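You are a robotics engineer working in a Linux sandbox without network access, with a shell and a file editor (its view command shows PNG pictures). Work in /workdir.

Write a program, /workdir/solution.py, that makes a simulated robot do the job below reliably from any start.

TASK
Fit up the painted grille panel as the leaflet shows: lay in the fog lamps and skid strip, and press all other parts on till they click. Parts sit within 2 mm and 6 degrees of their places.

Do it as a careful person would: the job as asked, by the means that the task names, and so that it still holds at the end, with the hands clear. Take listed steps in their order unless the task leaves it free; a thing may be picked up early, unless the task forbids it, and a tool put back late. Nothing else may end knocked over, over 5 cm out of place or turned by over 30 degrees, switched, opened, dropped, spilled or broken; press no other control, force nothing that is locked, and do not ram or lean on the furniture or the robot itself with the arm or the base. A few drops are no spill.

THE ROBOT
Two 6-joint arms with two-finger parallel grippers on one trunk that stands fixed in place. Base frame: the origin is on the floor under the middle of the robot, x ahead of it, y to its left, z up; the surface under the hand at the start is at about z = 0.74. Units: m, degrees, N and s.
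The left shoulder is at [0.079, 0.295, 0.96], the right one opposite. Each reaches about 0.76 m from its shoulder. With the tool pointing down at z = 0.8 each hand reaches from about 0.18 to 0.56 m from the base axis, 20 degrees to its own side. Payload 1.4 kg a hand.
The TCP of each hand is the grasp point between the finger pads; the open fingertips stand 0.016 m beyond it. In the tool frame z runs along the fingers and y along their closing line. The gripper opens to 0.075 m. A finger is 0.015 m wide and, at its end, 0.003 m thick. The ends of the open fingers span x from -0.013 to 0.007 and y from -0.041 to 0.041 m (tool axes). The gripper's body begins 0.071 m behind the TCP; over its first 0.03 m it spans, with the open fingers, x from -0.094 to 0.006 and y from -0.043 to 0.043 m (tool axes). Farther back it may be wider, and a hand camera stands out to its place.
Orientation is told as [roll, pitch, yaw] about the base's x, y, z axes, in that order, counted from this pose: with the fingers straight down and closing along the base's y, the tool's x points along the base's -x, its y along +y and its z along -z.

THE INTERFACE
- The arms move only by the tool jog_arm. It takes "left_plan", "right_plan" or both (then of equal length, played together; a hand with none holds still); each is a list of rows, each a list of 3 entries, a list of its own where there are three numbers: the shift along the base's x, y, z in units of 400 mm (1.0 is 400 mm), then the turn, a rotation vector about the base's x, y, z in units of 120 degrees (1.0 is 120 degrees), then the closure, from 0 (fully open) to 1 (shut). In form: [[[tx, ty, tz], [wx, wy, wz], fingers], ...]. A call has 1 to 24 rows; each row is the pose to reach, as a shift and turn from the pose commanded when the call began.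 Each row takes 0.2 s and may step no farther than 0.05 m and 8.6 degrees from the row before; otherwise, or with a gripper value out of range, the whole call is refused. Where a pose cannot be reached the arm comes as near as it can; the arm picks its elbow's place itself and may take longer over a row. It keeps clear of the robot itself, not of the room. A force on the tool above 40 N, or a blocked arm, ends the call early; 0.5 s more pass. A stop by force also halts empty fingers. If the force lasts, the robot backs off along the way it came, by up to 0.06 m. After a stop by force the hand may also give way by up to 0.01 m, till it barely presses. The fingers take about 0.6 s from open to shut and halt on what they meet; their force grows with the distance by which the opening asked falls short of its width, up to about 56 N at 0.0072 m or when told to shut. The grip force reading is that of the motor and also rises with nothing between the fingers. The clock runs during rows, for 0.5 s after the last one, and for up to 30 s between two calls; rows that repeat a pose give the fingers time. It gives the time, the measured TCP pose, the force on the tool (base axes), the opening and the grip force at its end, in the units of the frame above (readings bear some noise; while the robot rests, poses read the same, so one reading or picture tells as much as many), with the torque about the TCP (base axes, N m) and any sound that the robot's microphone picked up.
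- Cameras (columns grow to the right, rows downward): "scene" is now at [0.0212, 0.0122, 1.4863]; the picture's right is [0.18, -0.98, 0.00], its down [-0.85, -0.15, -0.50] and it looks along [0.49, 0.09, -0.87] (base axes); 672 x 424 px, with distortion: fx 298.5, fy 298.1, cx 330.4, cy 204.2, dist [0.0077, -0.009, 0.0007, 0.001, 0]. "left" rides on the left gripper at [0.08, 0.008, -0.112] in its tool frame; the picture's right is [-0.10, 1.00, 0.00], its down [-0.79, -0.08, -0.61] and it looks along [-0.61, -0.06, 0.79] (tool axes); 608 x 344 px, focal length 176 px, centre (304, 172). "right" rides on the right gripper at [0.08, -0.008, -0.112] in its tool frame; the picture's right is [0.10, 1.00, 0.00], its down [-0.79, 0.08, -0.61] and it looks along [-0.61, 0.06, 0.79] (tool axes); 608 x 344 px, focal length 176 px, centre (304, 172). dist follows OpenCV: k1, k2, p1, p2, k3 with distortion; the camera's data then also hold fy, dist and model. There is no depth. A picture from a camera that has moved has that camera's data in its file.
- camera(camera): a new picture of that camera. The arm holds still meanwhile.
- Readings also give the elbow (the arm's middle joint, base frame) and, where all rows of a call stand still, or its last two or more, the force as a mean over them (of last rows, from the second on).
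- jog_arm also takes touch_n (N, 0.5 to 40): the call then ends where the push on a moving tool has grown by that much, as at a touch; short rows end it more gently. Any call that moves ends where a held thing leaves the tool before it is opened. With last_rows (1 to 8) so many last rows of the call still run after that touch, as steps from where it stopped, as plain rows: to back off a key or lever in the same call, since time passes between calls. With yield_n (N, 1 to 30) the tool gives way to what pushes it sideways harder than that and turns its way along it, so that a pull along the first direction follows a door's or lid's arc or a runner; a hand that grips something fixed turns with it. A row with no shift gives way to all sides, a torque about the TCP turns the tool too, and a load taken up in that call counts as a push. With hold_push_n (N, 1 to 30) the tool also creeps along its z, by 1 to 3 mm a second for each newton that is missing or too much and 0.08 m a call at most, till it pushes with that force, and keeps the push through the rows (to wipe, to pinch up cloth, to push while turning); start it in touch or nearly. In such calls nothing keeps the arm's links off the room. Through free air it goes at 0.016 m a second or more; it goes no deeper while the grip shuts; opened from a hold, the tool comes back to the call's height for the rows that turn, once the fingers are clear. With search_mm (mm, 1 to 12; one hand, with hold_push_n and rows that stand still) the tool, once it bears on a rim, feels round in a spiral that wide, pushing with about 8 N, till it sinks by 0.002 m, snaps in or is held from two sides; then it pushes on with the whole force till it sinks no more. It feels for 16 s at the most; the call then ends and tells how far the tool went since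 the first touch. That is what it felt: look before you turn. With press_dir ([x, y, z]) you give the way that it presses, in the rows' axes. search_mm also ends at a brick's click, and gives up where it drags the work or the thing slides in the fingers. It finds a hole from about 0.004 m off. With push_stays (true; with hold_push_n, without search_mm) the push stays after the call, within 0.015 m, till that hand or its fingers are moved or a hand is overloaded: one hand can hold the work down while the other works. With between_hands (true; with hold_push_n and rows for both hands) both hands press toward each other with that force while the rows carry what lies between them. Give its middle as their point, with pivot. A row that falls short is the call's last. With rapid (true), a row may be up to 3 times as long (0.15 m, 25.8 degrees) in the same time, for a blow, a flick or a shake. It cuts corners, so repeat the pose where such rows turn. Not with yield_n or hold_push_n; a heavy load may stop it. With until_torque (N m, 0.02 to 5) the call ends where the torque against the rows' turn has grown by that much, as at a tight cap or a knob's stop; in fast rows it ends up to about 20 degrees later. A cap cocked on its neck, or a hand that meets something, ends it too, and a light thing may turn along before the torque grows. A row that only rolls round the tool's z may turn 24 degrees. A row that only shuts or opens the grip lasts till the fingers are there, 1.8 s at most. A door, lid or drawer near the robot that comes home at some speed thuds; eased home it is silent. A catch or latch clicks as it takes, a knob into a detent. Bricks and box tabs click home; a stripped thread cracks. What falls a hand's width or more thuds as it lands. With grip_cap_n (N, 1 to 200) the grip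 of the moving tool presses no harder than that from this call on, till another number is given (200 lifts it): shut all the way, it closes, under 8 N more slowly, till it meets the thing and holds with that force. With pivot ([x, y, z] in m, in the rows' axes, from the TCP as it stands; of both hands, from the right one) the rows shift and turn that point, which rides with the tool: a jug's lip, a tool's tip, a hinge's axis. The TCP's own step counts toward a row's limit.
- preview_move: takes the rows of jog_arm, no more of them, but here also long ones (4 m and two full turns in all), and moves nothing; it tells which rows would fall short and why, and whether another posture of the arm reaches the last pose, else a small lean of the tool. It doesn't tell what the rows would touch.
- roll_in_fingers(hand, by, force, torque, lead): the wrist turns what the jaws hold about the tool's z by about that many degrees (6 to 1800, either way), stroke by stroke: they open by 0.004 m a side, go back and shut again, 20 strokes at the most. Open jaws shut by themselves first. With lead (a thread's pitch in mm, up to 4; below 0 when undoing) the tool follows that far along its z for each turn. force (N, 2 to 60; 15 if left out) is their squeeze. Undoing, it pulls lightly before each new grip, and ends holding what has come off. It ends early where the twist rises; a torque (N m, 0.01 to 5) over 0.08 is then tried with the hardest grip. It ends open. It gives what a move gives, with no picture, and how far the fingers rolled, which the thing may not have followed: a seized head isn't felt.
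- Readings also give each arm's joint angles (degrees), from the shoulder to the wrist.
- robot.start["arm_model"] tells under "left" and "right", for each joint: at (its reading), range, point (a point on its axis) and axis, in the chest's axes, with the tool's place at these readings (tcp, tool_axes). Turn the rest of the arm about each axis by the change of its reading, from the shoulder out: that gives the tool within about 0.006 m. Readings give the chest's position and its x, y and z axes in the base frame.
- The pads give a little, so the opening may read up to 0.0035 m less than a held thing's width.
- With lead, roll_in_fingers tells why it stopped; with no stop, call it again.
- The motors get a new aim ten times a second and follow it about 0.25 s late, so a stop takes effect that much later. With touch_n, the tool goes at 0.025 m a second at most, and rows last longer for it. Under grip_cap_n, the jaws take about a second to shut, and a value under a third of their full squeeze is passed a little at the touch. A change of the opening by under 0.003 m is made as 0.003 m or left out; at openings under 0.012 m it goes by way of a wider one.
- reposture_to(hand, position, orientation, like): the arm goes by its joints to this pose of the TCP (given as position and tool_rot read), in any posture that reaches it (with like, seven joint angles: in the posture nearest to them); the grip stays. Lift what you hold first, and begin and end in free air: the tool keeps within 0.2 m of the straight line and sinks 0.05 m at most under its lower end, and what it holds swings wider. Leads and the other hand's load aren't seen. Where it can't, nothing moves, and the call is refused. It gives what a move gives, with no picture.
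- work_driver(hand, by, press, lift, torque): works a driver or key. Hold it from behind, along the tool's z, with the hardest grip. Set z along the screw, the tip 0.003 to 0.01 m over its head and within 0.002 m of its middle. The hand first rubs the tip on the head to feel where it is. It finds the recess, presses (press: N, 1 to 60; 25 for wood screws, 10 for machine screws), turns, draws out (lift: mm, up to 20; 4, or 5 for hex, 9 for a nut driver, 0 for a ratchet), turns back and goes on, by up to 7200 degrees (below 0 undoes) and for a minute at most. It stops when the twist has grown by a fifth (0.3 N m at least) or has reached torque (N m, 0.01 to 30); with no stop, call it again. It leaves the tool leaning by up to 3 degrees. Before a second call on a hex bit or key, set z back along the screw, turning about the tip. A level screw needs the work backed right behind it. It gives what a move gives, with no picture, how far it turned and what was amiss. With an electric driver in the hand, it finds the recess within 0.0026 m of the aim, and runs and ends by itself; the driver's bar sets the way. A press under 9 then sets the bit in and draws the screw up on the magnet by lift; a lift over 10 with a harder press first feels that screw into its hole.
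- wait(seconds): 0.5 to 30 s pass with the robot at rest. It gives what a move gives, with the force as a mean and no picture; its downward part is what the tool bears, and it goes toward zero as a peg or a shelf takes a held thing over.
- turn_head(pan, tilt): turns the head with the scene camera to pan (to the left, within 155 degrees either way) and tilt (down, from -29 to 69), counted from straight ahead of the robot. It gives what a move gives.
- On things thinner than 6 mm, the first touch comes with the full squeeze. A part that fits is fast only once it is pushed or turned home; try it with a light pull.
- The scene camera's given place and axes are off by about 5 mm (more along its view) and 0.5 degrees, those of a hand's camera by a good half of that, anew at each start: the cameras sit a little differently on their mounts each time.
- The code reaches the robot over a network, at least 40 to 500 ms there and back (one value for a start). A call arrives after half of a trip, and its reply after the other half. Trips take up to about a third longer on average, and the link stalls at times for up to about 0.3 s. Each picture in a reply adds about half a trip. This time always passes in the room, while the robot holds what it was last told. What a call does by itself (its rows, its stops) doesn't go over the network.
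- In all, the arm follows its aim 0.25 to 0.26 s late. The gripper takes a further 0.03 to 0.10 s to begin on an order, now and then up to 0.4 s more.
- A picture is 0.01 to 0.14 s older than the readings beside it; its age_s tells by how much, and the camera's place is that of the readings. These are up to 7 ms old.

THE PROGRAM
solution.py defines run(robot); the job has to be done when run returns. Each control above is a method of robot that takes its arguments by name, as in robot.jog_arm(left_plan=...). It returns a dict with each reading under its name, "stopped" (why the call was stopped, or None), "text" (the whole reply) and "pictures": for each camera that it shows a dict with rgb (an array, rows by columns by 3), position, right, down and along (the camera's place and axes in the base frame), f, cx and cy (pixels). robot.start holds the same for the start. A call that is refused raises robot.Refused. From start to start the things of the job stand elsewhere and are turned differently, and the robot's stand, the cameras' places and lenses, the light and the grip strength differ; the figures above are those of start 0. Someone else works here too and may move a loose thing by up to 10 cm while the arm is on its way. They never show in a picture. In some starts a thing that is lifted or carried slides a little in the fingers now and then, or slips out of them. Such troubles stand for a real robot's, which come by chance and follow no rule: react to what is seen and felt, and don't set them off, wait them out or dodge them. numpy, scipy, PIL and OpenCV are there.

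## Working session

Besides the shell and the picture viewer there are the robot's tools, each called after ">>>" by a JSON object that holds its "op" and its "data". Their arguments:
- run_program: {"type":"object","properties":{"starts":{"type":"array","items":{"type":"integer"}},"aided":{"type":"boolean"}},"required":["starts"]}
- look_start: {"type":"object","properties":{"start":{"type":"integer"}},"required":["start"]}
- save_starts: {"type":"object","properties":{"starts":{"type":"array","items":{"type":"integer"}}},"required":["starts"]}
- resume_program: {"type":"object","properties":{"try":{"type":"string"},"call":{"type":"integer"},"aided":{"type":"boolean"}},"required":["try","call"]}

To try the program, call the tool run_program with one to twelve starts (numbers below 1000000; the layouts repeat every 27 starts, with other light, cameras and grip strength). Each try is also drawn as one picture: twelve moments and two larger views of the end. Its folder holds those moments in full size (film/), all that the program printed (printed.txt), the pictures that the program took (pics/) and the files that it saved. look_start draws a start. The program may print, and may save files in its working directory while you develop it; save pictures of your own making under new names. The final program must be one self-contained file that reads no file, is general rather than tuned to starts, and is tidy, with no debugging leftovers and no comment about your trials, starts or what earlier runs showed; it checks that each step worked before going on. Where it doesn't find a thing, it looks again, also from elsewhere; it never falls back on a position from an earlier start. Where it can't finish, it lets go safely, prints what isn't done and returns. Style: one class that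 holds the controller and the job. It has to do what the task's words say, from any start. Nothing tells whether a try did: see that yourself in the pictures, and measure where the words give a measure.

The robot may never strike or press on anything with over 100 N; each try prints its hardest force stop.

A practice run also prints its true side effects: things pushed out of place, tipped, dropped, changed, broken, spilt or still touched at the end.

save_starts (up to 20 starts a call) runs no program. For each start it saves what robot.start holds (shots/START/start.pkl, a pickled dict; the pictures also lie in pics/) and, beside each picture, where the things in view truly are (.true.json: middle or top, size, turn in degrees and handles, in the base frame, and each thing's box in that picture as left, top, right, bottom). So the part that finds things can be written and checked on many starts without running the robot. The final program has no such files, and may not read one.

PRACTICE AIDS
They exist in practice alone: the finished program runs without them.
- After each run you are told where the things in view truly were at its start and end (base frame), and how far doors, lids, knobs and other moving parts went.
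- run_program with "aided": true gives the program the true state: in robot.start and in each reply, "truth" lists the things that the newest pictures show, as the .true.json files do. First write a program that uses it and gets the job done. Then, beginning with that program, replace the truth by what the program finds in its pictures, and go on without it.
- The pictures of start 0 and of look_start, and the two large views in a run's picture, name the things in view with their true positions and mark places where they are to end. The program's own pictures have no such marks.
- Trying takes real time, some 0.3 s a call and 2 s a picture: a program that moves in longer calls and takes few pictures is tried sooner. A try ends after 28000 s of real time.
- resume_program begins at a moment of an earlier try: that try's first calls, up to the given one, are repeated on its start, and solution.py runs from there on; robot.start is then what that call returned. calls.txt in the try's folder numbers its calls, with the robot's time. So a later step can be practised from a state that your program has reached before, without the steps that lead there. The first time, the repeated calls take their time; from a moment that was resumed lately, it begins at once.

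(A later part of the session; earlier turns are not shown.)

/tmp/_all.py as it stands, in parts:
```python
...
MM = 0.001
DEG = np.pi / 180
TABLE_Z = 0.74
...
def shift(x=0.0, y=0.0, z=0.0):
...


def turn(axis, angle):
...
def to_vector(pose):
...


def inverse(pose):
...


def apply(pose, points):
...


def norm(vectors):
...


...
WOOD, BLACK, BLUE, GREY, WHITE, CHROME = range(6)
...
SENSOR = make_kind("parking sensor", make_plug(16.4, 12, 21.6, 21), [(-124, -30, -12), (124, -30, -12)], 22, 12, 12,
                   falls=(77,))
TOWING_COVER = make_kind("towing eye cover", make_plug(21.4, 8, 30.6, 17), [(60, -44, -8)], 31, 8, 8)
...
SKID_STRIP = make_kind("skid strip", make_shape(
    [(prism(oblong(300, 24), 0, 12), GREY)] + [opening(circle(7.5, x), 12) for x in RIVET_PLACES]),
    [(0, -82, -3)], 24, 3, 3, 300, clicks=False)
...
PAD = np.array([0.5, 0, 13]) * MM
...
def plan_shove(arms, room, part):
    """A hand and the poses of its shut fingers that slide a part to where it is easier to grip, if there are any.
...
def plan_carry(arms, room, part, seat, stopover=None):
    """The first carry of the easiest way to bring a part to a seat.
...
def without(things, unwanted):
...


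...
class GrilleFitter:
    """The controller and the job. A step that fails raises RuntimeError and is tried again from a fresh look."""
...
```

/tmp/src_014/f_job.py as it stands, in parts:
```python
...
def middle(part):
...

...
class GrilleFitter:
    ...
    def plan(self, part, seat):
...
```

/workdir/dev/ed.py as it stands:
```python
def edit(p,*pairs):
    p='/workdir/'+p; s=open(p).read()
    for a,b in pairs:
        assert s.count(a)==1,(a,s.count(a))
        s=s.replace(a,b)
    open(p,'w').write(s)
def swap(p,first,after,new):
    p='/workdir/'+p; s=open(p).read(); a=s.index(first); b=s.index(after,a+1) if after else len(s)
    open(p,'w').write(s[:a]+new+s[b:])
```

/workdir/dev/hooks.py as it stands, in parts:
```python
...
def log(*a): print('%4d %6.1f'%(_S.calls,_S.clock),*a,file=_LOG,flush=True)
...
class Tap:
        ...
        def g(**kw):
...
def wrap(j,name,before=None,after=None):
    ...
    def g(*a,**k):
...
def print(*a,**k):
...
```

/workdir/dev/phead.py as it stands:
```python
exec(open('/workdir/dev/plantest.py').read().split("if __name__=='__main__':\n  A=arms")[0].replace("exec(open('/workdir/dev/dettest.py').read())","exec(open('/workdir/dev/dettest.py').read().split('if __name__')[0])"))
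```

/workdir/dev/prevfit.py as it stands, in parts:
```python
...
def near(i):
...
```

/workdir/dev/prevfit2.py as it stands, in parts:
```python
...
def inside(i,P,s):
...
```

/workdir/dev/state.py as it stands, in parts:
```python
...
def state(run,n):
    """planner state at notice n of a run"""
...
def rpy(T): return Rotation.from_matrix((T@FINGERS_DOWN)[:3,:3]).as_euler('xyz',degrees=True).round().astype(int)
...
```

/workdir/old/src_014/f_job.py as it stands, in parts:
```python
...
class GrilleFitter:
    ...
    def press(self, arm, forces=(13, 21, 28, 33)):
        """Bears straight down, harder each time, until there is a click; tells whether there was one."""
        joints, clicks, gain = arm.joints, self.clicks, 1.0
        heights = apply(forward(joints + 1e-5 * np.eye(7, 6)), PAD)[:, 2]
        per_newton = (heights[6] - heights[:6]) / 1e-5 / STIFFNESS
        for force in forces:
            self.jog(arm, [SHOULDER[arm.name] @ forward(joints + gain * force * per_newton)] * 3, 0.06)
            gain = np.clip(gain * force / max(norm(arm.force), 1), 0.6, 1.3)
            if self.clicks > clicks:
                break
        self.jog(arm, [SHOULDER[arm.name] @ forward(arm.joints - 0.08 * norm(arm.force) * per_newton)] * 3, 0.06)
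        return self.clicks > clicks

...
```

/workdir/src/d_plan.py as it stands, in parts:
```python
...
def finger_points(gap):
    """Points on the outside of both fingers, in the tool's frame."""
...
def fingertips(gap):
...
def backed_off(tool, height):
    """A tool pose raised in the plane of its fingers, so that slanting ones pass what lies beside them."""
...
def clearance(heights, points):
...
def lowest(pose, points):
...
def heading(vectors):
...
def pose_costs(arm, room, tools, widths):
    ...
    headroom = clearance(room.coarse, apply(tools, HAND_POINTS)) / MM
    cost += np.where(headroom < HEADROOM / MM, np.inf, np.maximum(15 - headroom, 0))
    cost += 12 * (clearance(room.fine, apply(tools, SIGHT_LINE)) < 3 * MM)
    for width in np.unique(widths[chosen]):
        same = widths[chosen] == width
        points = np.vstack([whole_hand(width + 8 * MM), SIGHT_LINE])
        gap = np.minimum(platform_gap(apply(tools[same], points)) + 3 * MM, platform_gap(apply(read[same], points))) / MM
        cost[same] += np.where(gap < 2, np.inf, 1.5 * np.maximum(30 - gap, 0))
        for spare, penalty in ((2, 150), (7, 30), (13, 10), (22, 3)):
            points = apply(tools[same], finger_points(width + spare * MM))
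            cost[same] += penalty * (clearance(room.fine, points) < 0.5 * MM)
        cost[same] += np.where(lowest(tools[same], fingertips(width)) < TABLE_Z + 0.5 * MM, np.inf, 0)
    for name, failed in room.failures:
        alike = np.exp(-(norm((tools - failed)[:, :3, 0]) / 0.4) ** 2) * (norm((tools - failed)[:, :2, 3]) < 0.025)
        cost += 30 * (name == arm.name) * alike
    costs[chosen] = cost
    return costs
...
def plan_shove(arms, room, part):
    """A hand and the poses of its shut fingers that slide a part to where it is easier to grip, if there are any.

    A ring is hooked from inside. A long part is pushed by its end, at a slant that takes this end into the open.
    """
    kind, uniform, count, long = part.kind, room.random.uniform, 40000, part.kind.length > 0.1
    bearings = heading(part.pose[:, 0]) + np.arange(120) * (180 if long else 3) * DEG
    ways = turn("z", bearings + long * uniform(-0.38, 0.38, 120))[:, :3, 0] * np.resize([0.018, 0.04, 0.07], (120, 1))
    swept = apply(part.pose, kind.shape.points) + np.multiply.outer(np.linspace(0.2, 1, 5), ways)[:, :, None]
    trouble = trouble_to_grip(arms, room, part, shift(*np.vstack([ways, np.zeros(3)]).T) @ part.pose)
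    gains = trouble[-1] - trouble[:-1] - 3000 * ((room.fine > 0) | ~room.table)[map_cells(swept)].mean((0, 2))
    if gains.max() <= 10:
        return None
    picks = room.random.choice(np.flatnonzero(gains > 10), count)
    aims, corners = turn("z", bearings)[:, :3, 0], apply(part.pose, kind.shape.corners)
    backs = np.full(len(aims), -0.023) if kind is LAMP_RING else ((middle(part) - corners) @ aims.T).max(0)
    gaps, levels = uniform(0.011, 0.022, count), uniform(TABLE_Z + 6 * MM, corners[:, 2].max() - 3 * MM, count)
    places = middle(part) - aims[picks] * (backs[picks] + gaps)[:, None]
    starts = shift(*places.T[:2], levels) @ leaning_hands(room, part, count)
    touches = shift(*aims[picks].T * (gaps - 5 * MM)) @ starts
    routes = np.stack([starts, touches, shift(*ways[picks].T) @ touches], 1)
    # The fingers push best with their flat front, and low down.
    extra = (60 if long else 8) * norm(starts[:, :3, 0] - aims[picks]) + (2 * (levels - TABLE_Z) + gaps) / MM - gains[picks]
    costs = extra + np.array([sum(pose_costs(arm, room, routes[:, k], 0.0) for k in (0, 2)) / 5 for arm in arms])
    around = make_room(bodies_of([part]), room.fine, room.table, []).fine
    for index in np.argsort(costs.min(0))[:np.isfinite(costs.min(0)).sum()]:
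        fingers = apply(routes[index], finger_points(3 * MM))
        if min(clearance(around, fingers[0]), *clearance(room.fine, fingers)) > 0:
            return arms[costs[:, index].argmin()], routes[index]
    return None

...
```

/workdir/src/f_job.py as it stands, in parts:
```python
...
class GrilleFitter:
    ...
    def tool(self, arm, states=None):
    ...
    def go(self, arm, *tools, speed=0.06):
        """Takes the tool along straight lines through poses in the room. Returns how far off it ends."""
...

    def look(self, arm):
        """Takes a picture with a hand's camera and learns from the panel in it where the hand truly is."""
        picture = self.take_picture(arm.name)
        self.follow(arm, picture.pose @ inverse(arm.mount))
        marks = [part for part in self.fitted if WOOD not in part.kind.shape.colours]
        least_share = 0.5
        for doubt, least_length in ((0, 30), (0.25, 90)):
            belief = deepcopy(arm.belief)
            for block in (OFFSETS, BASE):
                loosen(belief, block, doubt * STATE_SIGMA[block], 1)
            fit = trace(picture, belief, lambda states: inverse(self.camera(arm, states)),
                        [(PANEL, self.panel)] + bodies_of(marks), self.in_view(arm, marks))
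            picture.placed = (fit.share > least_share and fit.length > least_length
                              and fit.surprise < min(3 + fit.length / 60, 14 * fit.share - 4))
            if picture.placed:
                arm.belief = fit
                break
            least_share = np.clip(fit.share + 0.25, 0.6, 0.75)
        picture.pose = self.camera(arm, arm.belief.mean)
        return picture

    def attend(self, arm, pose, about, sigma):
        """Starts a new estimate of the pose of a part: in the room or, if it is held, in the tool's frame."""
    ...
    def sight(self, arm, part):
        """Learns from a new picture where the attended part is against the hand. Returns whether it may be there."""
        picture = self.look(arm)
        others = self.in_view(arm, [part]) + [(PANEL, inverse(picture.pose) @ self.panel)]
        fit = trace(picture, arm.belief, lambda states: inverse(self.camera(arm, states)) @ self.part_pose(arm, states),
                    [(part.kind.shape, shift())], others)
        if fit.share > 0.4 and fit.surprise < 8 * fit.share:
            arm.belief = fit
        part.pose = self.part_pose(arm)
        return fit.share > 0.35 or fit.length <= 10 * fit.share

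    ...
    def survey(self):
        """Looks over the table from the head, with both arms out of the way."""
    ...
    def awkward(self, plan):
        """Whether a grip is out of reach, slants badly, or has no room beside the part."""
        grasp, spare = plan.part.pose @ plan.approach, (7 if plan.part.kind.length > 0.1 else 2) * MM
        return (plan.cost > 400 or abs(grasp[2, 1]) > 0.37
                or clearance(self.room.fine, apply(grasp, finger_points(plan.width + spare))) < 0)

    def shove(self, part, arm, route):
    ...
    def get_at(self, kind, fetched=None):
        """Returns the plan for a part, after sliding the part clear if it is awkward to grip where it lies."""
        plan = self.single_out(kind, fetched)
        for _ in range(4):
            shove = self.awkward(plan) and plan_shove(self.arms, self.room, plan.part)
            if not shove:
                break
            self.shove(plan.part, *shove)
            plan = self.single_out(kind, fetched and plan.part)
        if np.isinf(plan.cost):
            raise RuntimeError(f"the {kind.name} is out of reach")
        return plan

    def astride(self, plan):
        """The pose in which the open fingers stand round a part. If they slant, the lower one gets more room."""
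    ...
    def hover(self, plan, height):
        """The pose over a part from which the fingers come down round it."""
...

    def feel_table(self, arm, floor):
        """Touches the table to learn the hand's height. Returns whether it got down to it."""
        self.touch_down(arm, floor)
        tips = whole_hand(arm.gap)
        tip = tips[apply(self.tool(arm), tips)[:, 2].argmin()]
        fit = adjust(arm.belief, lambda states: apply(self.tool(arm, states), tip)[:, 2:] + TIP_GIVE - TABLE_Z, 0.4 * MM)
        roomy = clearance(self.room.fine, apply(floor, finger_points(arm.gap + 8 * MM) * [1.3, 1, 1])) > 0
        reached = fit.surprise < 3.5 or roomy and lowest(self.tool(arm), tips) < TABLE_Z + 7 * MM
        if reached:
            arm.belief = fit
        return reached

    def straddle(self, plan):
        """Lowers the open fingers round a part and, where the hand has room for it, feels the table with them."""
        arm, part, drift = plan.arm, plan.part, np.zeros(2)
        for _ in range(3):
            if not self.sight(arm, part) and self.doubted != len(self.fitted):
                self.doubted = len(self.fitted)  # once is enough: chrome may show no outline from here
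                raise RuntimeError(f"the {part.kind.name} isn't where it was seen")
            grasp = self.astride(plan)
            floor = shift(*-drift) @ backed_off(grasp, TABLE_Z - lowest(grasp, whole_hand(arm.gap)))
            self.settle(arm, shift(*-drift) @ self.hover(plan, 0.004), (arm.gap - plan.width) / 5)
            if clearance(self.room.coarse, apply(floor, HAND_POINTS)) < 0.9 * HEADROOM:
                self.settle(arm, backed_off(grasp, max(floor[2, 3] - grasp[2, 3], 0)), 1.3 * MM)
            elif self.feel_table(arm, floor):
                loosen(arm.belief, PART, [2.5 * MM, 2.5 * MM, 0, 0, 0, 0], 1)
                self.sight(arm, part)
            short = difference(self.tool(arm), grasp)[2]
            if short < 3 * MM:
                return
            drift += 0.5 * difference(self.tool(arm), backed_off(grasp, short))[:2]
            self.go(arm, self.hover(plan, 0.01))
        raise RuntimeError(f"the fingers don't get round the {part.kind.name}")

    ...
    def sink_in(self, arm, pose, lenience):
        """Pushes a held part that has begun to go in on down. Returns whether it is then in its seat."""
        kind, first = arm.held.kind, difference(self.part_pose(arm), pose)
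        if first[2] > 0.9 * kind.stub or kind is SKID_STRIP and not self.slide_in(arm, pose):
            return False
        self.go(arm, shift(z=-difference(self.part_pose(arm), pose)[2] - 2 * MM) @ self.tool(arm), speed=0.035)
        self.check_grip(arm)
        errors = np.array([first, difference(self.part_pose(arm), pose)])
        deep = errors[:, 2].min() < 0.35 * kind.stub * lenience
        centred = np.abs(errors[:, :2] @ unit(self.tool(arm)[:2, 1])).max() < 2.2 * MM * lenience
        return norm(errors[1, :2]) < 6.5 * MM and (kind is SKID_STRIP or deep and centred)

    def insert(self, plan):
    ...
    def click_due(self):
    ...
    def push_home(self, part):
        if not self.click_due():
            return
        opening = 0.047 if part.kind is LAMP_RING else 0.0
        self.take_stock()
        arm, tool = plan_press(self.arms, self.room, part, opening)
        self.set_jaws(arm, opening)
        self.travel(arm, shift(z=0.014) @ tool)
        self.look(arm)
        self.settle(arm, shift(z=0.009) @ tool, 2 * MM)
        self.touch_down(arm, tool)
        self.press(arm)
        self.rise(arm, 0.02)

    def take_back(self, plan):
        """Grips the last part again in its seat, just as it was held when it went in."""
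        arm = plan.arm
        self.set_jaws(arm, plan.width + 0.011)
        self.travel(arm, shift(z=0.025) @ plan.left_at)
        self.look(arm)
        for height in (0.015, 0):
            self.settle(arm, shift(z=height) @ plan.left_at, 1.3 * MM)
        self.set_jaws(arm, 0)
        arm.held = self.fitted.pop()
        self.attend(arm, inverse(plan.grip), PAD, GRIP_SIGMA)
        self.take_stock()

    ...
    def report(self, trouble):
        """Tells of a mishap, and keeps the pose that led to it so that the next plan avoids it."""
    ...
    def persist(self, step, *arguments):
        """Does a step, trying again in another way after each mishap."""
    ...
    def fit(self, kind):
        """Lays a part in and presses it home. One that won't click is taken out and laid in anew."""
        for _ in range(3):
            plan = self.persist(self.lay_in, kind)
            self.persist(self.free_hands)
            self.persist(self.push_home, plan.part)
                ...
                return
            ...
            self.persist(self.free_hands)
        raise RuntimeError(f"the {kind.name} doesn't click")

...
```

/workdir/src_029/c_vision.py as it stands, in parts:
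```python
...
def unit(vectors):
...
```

View /workdir/v/a.png

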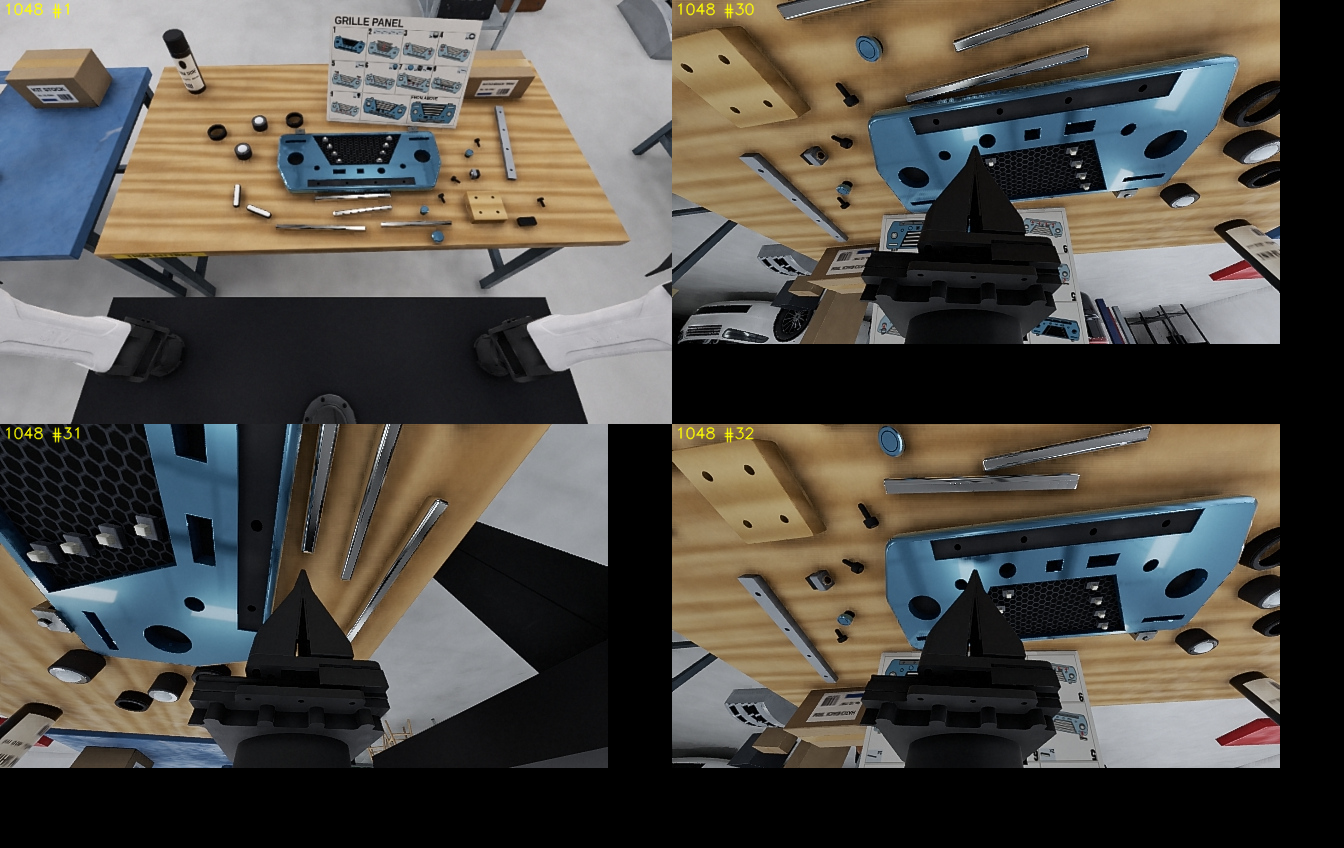

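```bash
cd /workdir && cp -r src src_033
cat dev/fallen.py; cat dev/full.py; cat dev/mkresume.py; cat src/c_vision.py | sed -n 60,135p
```

```text
__name__='x'; exec(open('/workdir/dev/notice.py').read())
usual={'front camera':(90,73,74),'push rivet':(75,0)}
for a in sys.argv[1:]:
    r,*ns=a.split(':'); R=Rec(r); N=[e['n'] for e in R.R if e['what']=='notice']; cnt=0; t0=time.time()
    if ns: lo,hi=map(int,ns[0].split('-')); N=[n for n in N if lo<=n<=hi]
    for n in N:
        e,p,view,kinds=replay(R,n); bulky=set_aside_bulky(view); found=find_things(view,[k for k in LEAFLET if any(k is x for x in kinds)])
        T=[t for t in R.pics[n]['truth'] if t['name'] in KINDS]; cnt+=len(found)
        F=[t for t in T if t['centre'][2]<.7585 and min(abs(t['tilt']-u) for u in usual.get(t['name'],(0,)))>25]
        for m in found:
            near=[t for t in T if norm(middle(m[0])[:2]-t['centre'][:2])<.02]
            if m[0].fallen or any(t in F for t in near):
                print(r[4:],n,R.pics[n]['cam'],brief(m[:2]),'yaw %d'%(m[0].yaw/DEG%360),'q%.2f'%m[0].quality,'| T',[(SHORT[t['name']],t['tilt'],t['yaw']%360) for t in near],flush=True)
        for t in F:
            if view.seen[map_cells(np.array(t['centre']))] and not any(norm(middle(m[0])[:2]-t['centre'][:2])<.02 for m in found): print(r[4:],n,'MISS',SHORT[t['name']])
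    print(r,len(N),'views',cnt,'sightings %.0fs'%(time.time()-t0),flush=True)
CAP=4000
def body(j): j.run(); j.take_picture('scene')
# usage: mkresume.py RUN picno  -> dev/res.py : goes on with the job from the state at that notice
exec(open('/workdir/dev/state.py').read())
run,n=sys.argv[1],int(sys.argv[2]); s=state(run,n); N=[r for r in s.R if r['what']=='notice'][0]
he=inverse(recpic(run,s.R,N['n']).pose)@N['pose']
open('/workdir/dev/res.py','w').write(f'''CAP=2500
def body(j):
    j.panel=np.array({s.panel.tolist()}); j.head_error=np.array({he.tolist()})
    j.fitted=[SimpleNamespace(kind=KINDS[k],pose=np.array(p),tilt=0) for k,p in {[(p.kind.name,p.pose.tolist()) for p in s.parts if p.fitted]}]
    j.clicks=sum(p.kind.clicks for p in j.fitted)
    for arm in j.arms:
        arm.opening=arm.gap
        if arm.reading[2,3]<.9: j.rise(arm,.05)
    j.room=make_room(j.fixed_bodies(),j.ground,j.table,[])
    j.persist(j.survey)
    for arm in j.arms: j.persist(j.calibrate,arm)
    for kind in [k for k in LEAFLET for _ in k.seats][len(j.fitted):][:{sys.argv[3] if len(sys.argv)>3 else 20}]: j.fit(kind)
    for arm in j.arms: j.park(arm)
    j.take_picture('scene')
''')


def outline(picture, bodies, others):
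    """Points on the visible outlines of bodies in the camera's frame, with the colour step across each."""
    found = []
    for shape, pose in bodies:
        facing = (shape.faces * (inverse(pose)[:3, 3] - shape.points)[:, None]).sum(-1)
        rim = facing[:, 0] * facing[:, 1] < 0
        found.append(np.column_stack([apply(pose, shape.points[rim]), shape.steps[rim] @ pose[:3, :3].T,
                                      shape.faces[rim].sum(1) @ pose[:3, :3].T, shape.paint[rim]]))
    found = np.vstack(found)
    found = found[(found[:, 2] > 0.02) & in_frame(picture, project(picture, found[:, :3]))]
    points, steps, paint = found[:, :3], found[:, 3:6], found[:, 9].astype(int)
    outward = unit(np.cross(points, steps))
    outward *= np.sign((outward * found[:, 6:9]).sum(1))[:, None]
    along = project(picture, points + steps / 2) - project(picture, points - steps / 2)
    across = unit(along[:, ::-1] * [1, -1])
    scale = ((project(picture, points + 1e-5 * outward) - project(picture, points)) * across).sum(1) / 1e-5
    rays = unit(points + np.array([-2, 0.02, 1.5])[:, None, None] * outward / (np.abs(scale)[:, None] + 1e-6))
    distance, colour = (a.reshape(3, -1) for a in cast(bodies + others, rays.reshape(-1, 3)))
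    seen = (distance > norm(points) - [[0.02], [0.0005], [0.02]]).all(0) & (colour[1:] != paint).all(0)
    return SimpleNamespace(points=points[seen], across=(across * np.sign(scale)[:, None])[seen],
                           contrast=unit(PALETTE[colour[2]] - PALETTE[paint])[seen],
                           weight=np.minimum(norm(along) / 3, 1)[seen])


def search(picture, belief, place, edges):
    """The state, among those the belief allows, that lays the outline best on the picture."""
    root = root_of(belief)
    every = slice(None, None, 1 + len(edges.points) // 250)
    points, across, contrast, weight = edges.points[every], edges.across[every], edges.contrast[every], edges.weight[every]
    pixels = project(picture, apply(place(np.vstack([belief.mean, belief.mean + 0.01 * root.T])), points))
    ways, sizes, _ = np.linalg.svd((pixels[1:] - pixels[0]).reshape(len(root), -1) / 0.01, full_matrices=False)
    spread = norm(sizes) / np.sqrt(len(points))
    basis = (root @ ways[:, :6]).T
    random = np.random.default_rng(0)
    trials = np.vstack([np.zeros(6), random.normal(size=(1500, 6)) * random.uniform(0.5, 1.6, (1500, 1))])
    best, scatter = trials[:1], 1.0
    while scatter * spread > 0.6:
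        reach = np.clip(0.4 * scatter * spread, 1, 6)
        image = cv2.GaussianBlur(picture.rgb, (0, 0), 0.6 * reach)
        pixels = project(picture, apply(place(belief.mean + trials @ basis), points))
        step = ((sample(image, pixels + reach * across) - sample(image, pixels - reach * across)) * contrast).sum(-1)
        score = 60 * np.tanh(step / 50) @ weight / weight.sum() - 0.5 * (trials**2).sum(1)
        best = trials[np.argsort(-score)[:20]]
        scatter *= 0.7
        jitter = random.normal(size=(500, 6)) * np.minimum(0.4 * scatter * sizes[0] / (sizes[:6] + 1e-9), 0.5 * scatter**0.5)
        trials = np.vstack([best, np.repeat(best, 25, 0) + jitter])
    return belief.mean + best[0] @ basis


def trace(picture, belief, place, bodies, others):
    """Fits the outline of bodies to a picture.

    place(states) gives the pose of the bodies' common frame in the camera's; others, in the camera's frame, may
    hide them. Returns the new belief, with the share and the length of the outline that was found.
    """
    def edges_at(state):
        pose = place(state)
        edges = outline(picture, moved(pose, bodies), others)
        edges.points = apply(inverse(pose), edges.points)
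        return edges

    def misfit(states):
        return ((project(picture, apply(place(states), edges.points)) - targets) * edges.across).sum(-1)

    unseen = SimpleNamespace(mean=belief.mean, cov=belief.cov, surprise=0.0, share=0.0, length=0.0)
    edges = edges_at(belief.mean)
    if edges.weight.sum() < 4 or len(edges.points) < 6:
        return unseen
    state = search(picture, belief, place, edges)
    image = cv2.GaussianBlur(picture.rgb, (0, 0), 0.7)
    for reach in (3, 2, 1.5):
        edges = edges_at(state)
        if edges.weight.sum() < 4:
            return unseen
```

```bash
cd /workdir && cat > /tmp/e.py <<'E'
exec(open('/workdir/dev/ed.py').read())
edit('src/d_plan.py',
('for spare, penalty in ((2, 150), (7, 30), (13, 10), (22, 3)):','for spare, penalty in ((-2, 90), (2, 120), (7, 30), (13, 10), (22, 3)):'),
('''    """A hand and the poses of its shut fingers that slide a part to where it is easier to grip, if there are any.

    A ring is hooked from inside. A long part is pushed by its end, at a slant that takes this end into the open.
    """
    kind, uniform, count, long = part.kind, room.random.uniform, 40000, part.kind.length > 0.1
    bearings = heading(part.pose[:, 0]) + np.arange(120) * (180 if long else 3) * DEG
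    ways = turn("z", bearings + long * uniform(-0.38, 0.38, 120))[:, :3, 0] * np.resize([0.018, 0.04, 0.07], (120, 1))
''','''    """A hand and the poses of its shut fingers that slide a small part to where it is easier to grip, if there are any.

    A ring is hooked from inside.
    """
    kind, uniform, count = part.kind, room.random.uniform, 40000
    aims, corners = turn("z", np.arange(120) * 3 * DEG)[:, :3, 0], apply(part.pose, kind.shape.corners)
    ways = aims * np.resize([0.018, 0.04, 0.07], (120, 1))
'''),
('''    aims, corners = turn("z", bearings)[:, :3, 0], apply(part.pose, kind.shape.corners)
''',''),
('(60 if long else 8) * norm','8 * norm'))
edit('src/f_job.py',
('''        """Whether a grip is out of reach, slants badly, or has no room beside the part."""
        grasp, spare = plan.part.pose @ plan.approach, (7 if plan.part.kind.length > 0.1 else 2) * MM
        return (plan.cost > 400 or abs(grasp[2, 1]) > 0.37
                or clearance(self.room.fine, apply(grasp, finger_points(plan.width + spare))) < 0)
''','''        """Whether a grip is too far off, slants badly, or has no room. Round parts spring out of a scant grip."""
        grasp, limit = plan.part.pose @ plan.approach, 330 if plan.part.kind.length or plan.part.tilt else 65
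        return (plan.reach > limit or abs(grasp[2, 1]) > 0.37
                or clearance(self.room.fine, apply(grasp, finger_points(plan.width + 2 * MM))) < 0)
'''),
('shove = self.awkward(plan) and plan_shove','shove = kind.length < 0.1 and self.awkward(plan) and plan_shove'),
('''    def feel_table(self, arm, floor):''','''    def sidestep(self, plan):
        """Where a wall leaves a finger no room to come down, lowers the hand farther out and brings it up to the wall."""
        arm, grasp, top = plan.arm, self.astride(plan), apply(plan.part.pose, plan.part.kind.shape.corners)[:, 2].max()
        low = backed_off(grasp, top + 5 * MM - lowest(grasp, fingertips(arm.gap)))
        steps = np.array([0, 2, -2, 4, -4, 6, -6, 8, -8, 10, -10]) * MM
        step = steps[np.argmax(clearance(self.room.fine, apply(low @ shift(y=steps), finger_points(arm.gap + 6 * MM))) > 0)]
        if step:
            self.go(arm, self.hover(plan, 0.004) @ shift(y=step), *low @ shift(y=[step, -0.4 * step]), speed=0.02)

    def feel_table(self, arm, floor):'''),
('''(arm.gap - plan.width) / 5)
''','''(arm.gap - plan.width) / 5)
            self.sidestep(plan)
'''),
('''        centred = np.abs(errors[:, :2] @ unit(self.tool(arm)[:2, 1])).max() < 2.2 * MM * lenience
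        return norm(errors[1, :2]) < 6.5 * MM and (kind is SKID_STRIP or deep and centred)
''','''        centred = np.abs(errors[:, :2] @ unit(self.tool(arm)[:2, 1])) < 2.2 * MM * lenience
        return norm(errors[1, :2]) < 6.5 * MM and centred[1] and (kind is SKID_STRIP or deep and centred[0])
'''),
('''    def take_back(self, plan):''','''    def is_home(self, plan):
        """Whether the last part has clicked or, if it is the strip, is seen to lie in its recess."""
        if plan.part.kind is not SKID_STRIP:
            return not self.click_due()
        self.attend(plan.arm, plan.seat, middle(plan.part), [2, 2.5, 1.5, 0, 0, 0.6])
        self.sight(plan.arm, plan.part)
        error, plan.part.pose = to_vector(inverse(plan.seat) @ plan.part.pose), plan.seat
        return abs(error[1]) + abs(error[5]) * SKID_STRIP.length / 2 < 2 * MM

    def take_back(self, plan):'''),
('''            if not self.click_due():
                return
            self.report(f"the {kind.name} didn't click")''','''            if self.persist(self.is_home, plan):
                return
            self.report(f"the {kind.name} isn't home")'''),
('''One that won't click is taken out''','''One that isn't home then is taken out'''),
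('''raise RuntimeError(f"the {kind.name} doesn't click")''','''raise RuntimeError(f"the {kind.name} doesn't go home")'''),
('''    def look(self, arm):''','''    def look(self, arm, doubted=None):'''),
('''marks = [part for part in self.fitted if WOOD not in part.kind.shape.colours]''','''marks = [part for part in without(self.fitted, [doubted]) if WOOD not in part.kind.shape.colours]'''),
('''        picture = self.look(arm)
        others =''','''        picture = self.look(arm, part)
        others ='''))
E
python3 /tmp/e.py; sed -n 20,58p src/c_vision.py; cat dev/build.sh; cat dev/shovetest.py
```

```text
    flat = points[..., :2] / np.maximum(points[..., 2:], MM)
    if picture.lens.any():
        k1, k2, p1, p2, k3 = picture.lens
        square = np.minimum((flat**2).sum(-1, keepdims=True), 3)
        flat = flat * (1 + square * (k1 + square * (k2 + square * k3)) + 2 * flat @ [[p2], [p1]]) + square * [p2, p1]
    return flat * picture.focal + picture.middle


def in_frame(picture, pixels, margin=3):
    return ((pixels > margin) & (pixels < np.array(picture.rgb.shape[1::-1]) - 1 - margin)).all(-1)


def sample(image, pixels):
    """Values of an image at a two-dimensional array of pixels."""
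    return cv2.remap(image, pixels.astype(np.float32), None, cv2.INTER_LINEAR, borderMode=cv2.BORDER_REPLICATE)


def unit(vectors):
    return vectors / (norm(vectors)[..., None] + 1e-12)


def moved(pose, bodies):
    return [(shape, pose @ own) for shape, own in bodies]


def cast(bodies, rays):
    """Distance and colour of what unit rays from the origin meet first."""
    distance, colour = np.full(len(rays), np.inf), np.full(len(rays), WOOD)
    for shape, pose in bodies:
        near = np.flatnonzero(norm(np.cross(rays, apply(pose, shape.centre))) < shape.radius)
        if len(near):
            normals = shape.planes[:, :3] @ pose[:3, :3].T
            slope = rays[near] @ normals.T + 1e-12
            reach = (normals @ pose[:3, 3] - shape.planes[:, 3]) / slope
            enter = np.maximum.reduceat(np.where(slope < 0, reach, 0), shape.starts, 1)
            enter[enter >= np.minimum.reduceat(np.where(slope > 0, reach, np.inf), shape.starts, 1)] = np.inf
            nearer = enter.min(1) < distance[near]
            distance[near[nearer]] = enter.min(1)[nearer]
            colour[near[nearer]] = shape.colours[enter.argmin(1)[nearer]]
#!/bin/sh
# usage: build.sh [experiment.py]  (no argument: the final program)
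cd /workdir; if [ -n "$1" ]; then cat src/[a-y]_*.py dev/hooks.py "$@" > solution.py; else cat src/[a-z]_*.py > solution.py; fi; python3 -m py_compile solution.py && wc -l solution.py
exec(open('/workdir/dev/phead.py').read())
import time
A=arms(); TAB=(MAP_POINTS[...,0]>.2)&(abs(MAP_POINTS[...,1])<.75)
for st in map(int,sys.argv[1:]):
    P,parts=world(st)
    full=make_room([(PANEL,P)]+[(k.shape,s) for k in LEAFLET for s in P@k.seats],np.zeros(MAP_SIZE,np.float32),TAB,[])
    for q in parts:
        t=trouble_to_grip(A,full,q,q.pose[None])[0]
        if t<35: continue
        s='%d %s(%.3f,%.3f) full %.0f:'%(st,SHORT[q.kind.name],*middle(q)[:2],t); aw=0
        for k in range(4):
            room=room_for(P,parts,q); p=plan_carry(A,room,q,P@q.kind.seats[0],True); g=q.pose@p.approach
            awk=np.isinf(p.cost) or abs(g[2,1])>.37 or clearance(room.fine,apply(g,finger_points(p.width+(7 if q.kind.length>.1 else 2)*MM)))<0
            s+=' grip %.0f %s w%.0f'%(p.reach,ang(g),p.width/MM)
            if not awk: break
            aw=1; t0=time.time(); r=plan_shove(A,room,q)
            if not r: s+=' NOSHOVE'; break
            d=(r[1][2]-r[1][1])[:2,3]; q.pose=shift(*d)@q.pose
            s+=' | SHOVE %s (%.0f,%.0f) %s h%.0f %.0fs'%(r[0].name[0],*d/MM,ang(r[1][0]),(apply(r[1][0],PAD)[2]-TABLE_Z)/MM,time.time()-t0)
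        if aw or t>85: print(s,flush=True)
```

```bash
cd /workdir && sed -i 's/(-2, 90), (2, 120)/(-2, 90), (2, 150)/' src/d_plan.py && python3 - <<'E'
s=open('/workdir/dev/shovetest.py').read()
s=s.replace("awk=np.isinf(p.cost) or abs(g[2,1])>.37 or clearance(room.fine,apply(g,finger_points(p.width+(7 if q.kind.length>.1 else 2)*MM)))<0","awk=q.kind.length<.1 and GrilleFitter.awkward(SimpleNamespace(room=room),p)").replace("' grip %.0f %s w%.0f'%(p.reach,","' grip %.0f/%.0f %s w%.0f'%(p.reach,p.cost,")
open('/workdir/dev/shovetest.py','w').write(s)
E
dev/build.sh dev/full.py; head -12 dev/dettest.py | cut -c1-200; export OMP_NUM_THREADS=1; (timeout 560 python3 dev/shovetest.py $(seq 0 12) > /tmp/s1.txt 2>&1 &  timeout 560 python3 dev/shovetest.py $(seq 13 26) > /tmp/s2.txt 2>&1; wait); cat /tmp/s1.txt /tmp/s2.txt
```

```text
1837 solution.py
exec(open('/workdir/dev/lib.py').read())
SHORT={k.name:n for k,n in zip(LEAFLET,['s4','s3','s2','s1','fog','ring','run','sens','tow','cam','radar','strip','rivet'])}
def show(p,parts,bodies=(),z=2,tall=None):
    im=cv2.resize(p.rgb,None,fx=z,fy=z,interpolation=cv2.INTER_CUBIC).clip(0,255).astype(np.uint8); Ti=inverse(p.pose)
    px=lambda P:(project(p,apply(Ti,P))+.5)*z-.5
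    if tall is not None:
        for c in cv2.findContours(np.uint8(tall),cv2.RETR_EXTERNAL,cv2.CHAIN_APPROX_SIMPLE)[0]: cv2.polylines(im,[np.int32(px(MAP_POINTS[c[:,0,1],c[:,0,0]]))],True,(255,0,0),1)
    for s,T in bodies: cv2.polylines(im,[cv2.convexHull(np.int32(px(apply(T,s.corners))))],True,(0,0,255),1)
    for q in parts:
        for s in q.kind.shape.solids[:3]: cv2.polylines(im,[cv2.convexHull(np.int32(px(apply(q.pose,s))*16))],True,(0,255,0),1,cv2.LINE_AA,4)
        c=px(apply(q.pose,q.kind.shape.centre)); cv2.putText(im,'%s %.2f'%(SHORT[q.kind.name],q.quality),(int(c[0])+8,int(c[1])-12),0,.42,(160,0,160),1,cv2.LINE_AA)
    return im
Traceback (most recent call last):
  File "/workdir/dev/shovetest.py", line 12, in <module>
    room=room_for(P,parts,q); p=plan_carry(A,room,q,P@q.kind.seats[0],True); g=q.pose@p.approach
                                ~~~~~~~~~~^^^^^^^^^^^^^^^^^^^^^^^^^^^^^^^^^
  File "/tmp/_all.py", line 808, in plan_carry
    kind, fallen = part.kind, bool(part.fallen and part.tilt)
                                   ^^^^^^^^^^^
AttributeError: 'types.SimpleNamespace' object has no attribute 'fallen'
Traceback (most recent call last):
  File "/workdir/dev/shovetest.py", line 12, in <module>
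    room=room_for(P,parts,q); p=plan_carry(A,room,q,P@q.kind.seats[0],True); g=q.pose@p.approach
                                ~~~~~~~~~~^^^^^^^^^^^^^^^^^^^^^^^^^^^^^^^^^
  File "/tmp/_all.py", line 808, in plan_carry
    kind, fallen = part.kind, bool(part.fallen and part.tilt)
                                   ^^^^^^^^^^^
AttributeError: 'types.SimpleNamespace' object has no attribute 'fallen'
```

```bash
cd /workdir && sed -i 's/    for q in parts:/    for q in parts:\n        q.fallen=False/' dev/shovetest.py; export OMP_NUM_THREADS=1; (timeout 560 python3 dev/shovetest.py $(seq 0 12) > /tmp/s1.txt 2>&1 &  timeout 560 python3 dev/shovetest.py $(seq 13 26) > /tmp/s2.txt 2>&1; wait); cat /tmp/s1.txt /tmp/s2.txt
```

```text
0 s1(0.367,0.075) full 193: grip 43/119 lean0/sl0 w11
3 fog(0.713,0.080) full 269: grip 42/161 lean48/sl-2 w48
3 sens(0.697,0.001) full 284: grip 121/313 lean49/sl-34 w25 | SHOVE r (-30,27) lean49/sl-47 h17 2s grip 42/89 lean44/sl0 w22
5 cam(0.531,-0.276) full 200: grip 0/178 lean4/sl-0 w30
5 tow(0.737,-0.281) full 86: grip 28/82 lean48/sl0 w31
6 cam(0.609,-0.193) full 200: grip 3/172 lean25/sl0 w27
9 ring(0.766,0.366) full 289: grip 87/368 lean52/sl-15 w59 | SHOVE l (-70,4) lean43/sl43 h11 2s grip 12/57 lean40/sl0 w57
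9 radar(0.760,-0.224) full 284: grip 37/201 lean52/sl3 w32
11 cam(0.695,0.001) full 270: grip 46/305 lean53/sl-2 w26
12 s4(0.194,0.277) full 200: grip 45/158 lean23/sl-11 w11
12 s3(0.180,0.020) full 200: grip 86/212 lean25/sl-20 w12
18 s2(0.181,0.012) full 200: grip 58/166 lean17/sl-12 w11
20 strip(0.623,-0.194) full 200: grip 10/94 lean15/sl-0 w24
21 cam(0.633,-0.008) full 222: grip 30/211 lean40/sl0 w27
22 fog(0.735,0.225) full 86: grip 28/84 lean48/sl0 w48
22 s3(0.462,-0.066) full 200: grip 203/339 lean7/sl6 w11
22 ring(0.759,0.115) full 303: grip 365/609 lean56/sl14 w59 NOSHOVE
23 sens(0.367,-0.108) full 200: grip 3/98 lean0/sl0 w21
23 cam(0.712,-0.169) full 234: grip 36/268 lean45/sl-5 w34
24 sens(0.744,-0.225) full 98: grip 30/92 lean52/sl0 w22
26 strip(0.581,-0.487) full 200: grip 19/108 lean7/sl-6 w24
```

```bash
cd /workdir && cat > dev/t_grip.py <<'E'
exec(open('/workdir/dev/state.py').read())
for a in sys.argv[1:]:
    run,n,xy=a.split(':'); s=state(run,int(n)); p=s.near(*map(float,xy.split(','))); room=s.room(p)
    for k in range(3):
        pl=plan_carry(s.arms,room,p,s.panel@p.kind.seats[0],True); g=p.pose@pl.approach
        print(run,n,p.kind.name,middle(p)[:2].round(3),'reach %.0f cost %.0f'%(pl.reach,pl.cost),pl.arm.name,rpy(g),'pad-mid',((apply(g,PAD)-p.pose[:3,3])/MM).round(1),'awk',GrilleFitter.awkward(SimpleNamespace(room=room),pl),flush=True)
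        r=pl.cost>100 and p.kind.length<.1 and plan_shove(s.arms,room,p)
        if not r: break
        d=(r[1][2]-r[1][1])[:2,3]; p.pose=shift(*d)@p.pose; print('    shove',r[0].name,(d/MM).round(),rpy(r[1][0]))
E
export OMP_NUM_THREADS=1; (timeout 560 python3 dev/t_grip.py 033_start1029:25:.684,.037 028_start219:21:.685,-.03 033_start1029:20:.706,.084 028_start219:16:.715,.076 033_start1026:17:.367,.075 033_start1026:29:.361,.166 > /tmp/s1.txt 2>&1 &  timeout 560 python3 dev/t_grip.py 028_start198:23:.736,.351 033_start1035:92:.769,.363 033_start1035:16:.762,-.225 033_start1037:136:.673,-.01 033_start1048:24:.465,-.06 030_start1021:24:.465,-.06 > /tmp/s2.txt 2>&1; wait); cat /tmp/s1.txt /tmp/s2.txt; grep -h "PLAN ring" runs/030_start1021/log.txt runs/033_start1048/log.txt runs/027_start211/log.txt | cut -c1-150
```

```text
033_start1029 25 parking sensor [0.68 0.04] reach 38 cost 157 left [  0 -46 -35] pad-mid [-2.   1.4 23.4] awk False
    shove left [-28.  64.] [  42  -14 -101]
033_start1029 25 parking sensor [0.66 0.1 ] reach 18 cost 56 left [  0 -36 -39] pad-mid [ 0.   0.  20.8] awk False
028_start219 21 parking sensor [ 0.69 -0.03] reach 53 cost 152 right [  0 -45  23] pad-mid [-3.5 -1.5 20.2] awk False
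    shove right [  7. -70.] [-40  -9 114]
028_start219 21 parking sensor [ 0.69 -0.1 ] reach 39 cost 87 right [  0 -44  12] pad-mid [ 0.   0.  21.1] awk False
033_start1029 20 fog lamp [0.71 0.08] reach 37 cost 133 left [  0 -47 -11] pad-mid [-3.1  0.6 24.1] awk False
    shove left [-38.  59.] [ 51 -17 -94]
033_start1029 20 fog lamp [0.67 0.14] reach 9 cost 46 left [  0 -36 -13] pad-mid [ 0.   0.  24.8] awk False
028_start219 16 fog lamp [0.72 0.08] reach 43 cost 192 left [ -3 -48 -16] pad-mid [-9.6  3.1 28.4] awk False
    shove left [-28.  64.] [  52  -16 -116]
028_start219 16 fog lamp [0.69 0.14] reach 15 cost 55 left [  0 -40  -8] pad-mid [ 0.  0. 25.] awk False
033_start1026 17 shortest chrome slat [0.37 0.07] reach 203 cost 287 right [-5 -5 96] pad-mid [  5.9 -61.2  10.4] awk True
033_start1026 29 shortest chrome slat [0.36 0.17] reach 209 cost 311 left [  0   0 -86] pad-mid [ 0.   0.  10.4] awk True
028_start198 23 lamp ring [0.74 0.35] reach 28 cost 122 left [  0 -47   0] pad-mid [-0.9  0.  16.5] awk False
    shove left [-65.  25.] [  4 -48  14]
028_start198 23 lamp ring [0.67 0.38] reach 7 cost 46 left [  0 -36  15] pad-mid [ 0.   0.  11.8] awk False
033_start1035 92 lamp ring [0.77 0.36] reach 48 cost 271 left [  5 -55  -1] pad-mid [-4.1 -0.2 13.1] awk False
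    shove left [-70.  -7.] [-46  -7 112]
033_start1035 92 lamp ring [0.7  0.36] reach 13 cost 145 left [  0 -40  10] pad-mid [-0. -0. 12.] awk False
    shove left [-68.  15.] [  0 -37 -10]
033_start1035 92 lamp ring [0.63 0.37] reach 4 cost 129 left [  0 -28  10] pad-mid [-0.  -0.  11.5] awk False
033_start1035 16 radar cover [ 0.76 -0.23] reach 46 cost 236 right [ -7 -49  19] pad-mid [-14.    2.   14.2] awk False
033_start1037 136 front camera [ 0.68 -0.  ] reach 37 cost 214 right [  0 -54  40] pad-mid [12.3 10.3  0. ] awk False
    shove left [-35. -61.] [-43  -3  67]
033_start1037 136 front camera [ 0.65 -0.06] reach 16 cost 148 right [  0 -38  40] pad-mid [12.3 10.3  0. ] awk False
    shove right [-27. -30.] [ -4 -41  32]
033_start1037 136 front camera [ 0.62 -0.09] reach 6 cost 147 right [  0 -38  40] pad-mid [12.3 10.3  0. ] awk False
033_start1048 24 long chrome slat [ 0.47 -0.06] reach 53 cost 208 left [  5   1 -87] pad-mid [-4.2 96.1 10.7] awk False
030_start1021 24 long chrome slat [ 0.47 -0.06] reach 48 cost 197 left [  2  -2 -87] pad-mid [-4.9 95.8 10.6] awk False
  51  151.9 PLAN ring left cost 439 at [759. 120.] [ 14 -54 -39] -> [ 14 -54 -96] w58 STOP [547.8 226.2] #16 true-ref [ 0.  -6.   0.2] yaw -134 tilt 0
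  72  199.8 PLAN ring left cost 214 at [766.5 145.5] [  1 -56 -16] -> [  1 -56 -90] w57 STOP [530.1 204.6] #20 true-ref [-0.5 -5.5  0.2] yaw -123 tilt
  50  151.0 PLAN ring left cost 439 at [759.  118.5] [ 14 -54 -39] -> [ 14 -54 -98] w58 STOP [547.8 226.2] #16 true-ref [-0.  -3.5  0.2] yaw -134 tilt
  65  190.4 PLAN ring left cost 366 at [744. 123.] [  9 -54 -34] -> [  9 -54 -20] w58 STOP [547.8 226.2] #18 true-ref [-0.  -4.   0.2] yaw -133 tilt 0
  76  217.5 PLAN ring left cost 105 at [736.5 162. ] [  0 -48 -12] -> [  0 -48 -89] w57 STOP [549.1 220.1] #20 true-ref [ 0.5 -5.   0.2] yaw -132 tilt
  50  153.3 PLAN ring left cost 437 at [754.5 115.5] [ 14 -54 -39] -> [ 14 -54 -96] w58 STOP [554.4 207.3] #16 true-ref [ 4.5 -0.5  0.2] yaw -134 tilt
  66  193.1 PLAN ring left cost 151 at [747. 156.] [  1 -52 -13] -> [  1 -52 -76] w57 STOP [554.4 207.3] #18 true-ref [ 3.  -1.   0.2] yaw -134 tilt 0
 364  807.5 PLAN ring left cost 10 at [558. 210.] [  0  24 107] -> [ 0 24 92] w57 seat #84 true-ref [3.  1.  0.2] yaw 163 tilt 0
 398  871.2 PLAN ring left cost 61 at [700.5 358.5] [  0 -40   9] -> [  0 -40 -92] w57 STOP [ 415.7 -125.2] #93 true-ref [3.5 0.5 0.2] yaw -141 tilt 0
 423  928.1 PLAN ring right cost 2 at [ 418.5 -123. ] [ 0  8 67] -> [   0    8 -103] w57 seat #97 true-ref [-0.5  0.   0.2] yaw 118 tilt 0
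```

```bash
cd /workdir && cat > /tmp/e.py <<'E'
exec(open('/workdir/dev/ed.py').read())
edit('src/f_job.py',
('''        """Whether a grip is too far off, slants badly, or has no room. Round parts spring out of a scant grip."""
        grasp, limit = plan.part.pose @ plan.approach, 330 if plan.part.kind.length or plan.part.tilt else 65
        return (plan.reach > limit or''','''        """Whether a grip is too far off, slants badly, or has no room. Small round caps spring out of a scant grip."""
        grasp, limit = plan.part.pose @ plan.approach, 120 if plan.part.kind in (SENSOR, TOWING_COVER) else 400
        return (plan.cost > limit or'''))
E
python3 /tmp/e.py; cat > dev/far.py <<'E'
CAP=1500
def body(j):
    wrap(j,'shove',before=lambda p,a,r:log('SHOVE',a.name,(r[2]-r[1])[:2,3]/MM,rpy(r[0]),'h%.0f'%((apply(r[0],PAD)[2]-TABLE_Z)/MM)))
    j.persist(j.survey)
    for arm in j.arms: j.persist(j.calibrate,arm)
    for part in j.persist(j.far_parts):
        try: j.persist(j.fetch,part)
        except RuntimeError: j.persist(j.free_hands)
    j.survey()
E
dev/build.sh dev/far.py; python3 -c "print([(s,s%27) for s in (243,270,297,324,238,265,292,246,273,300,327,252)])"
```

```text
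1844 solution.py
[(243, 0), (270, 0), (297, 0), (324, 0), (238, 22), (265, 22), (292, 22), (246, 3), (273, 3), (300, 3), (327, 3), (252, 9)]
```

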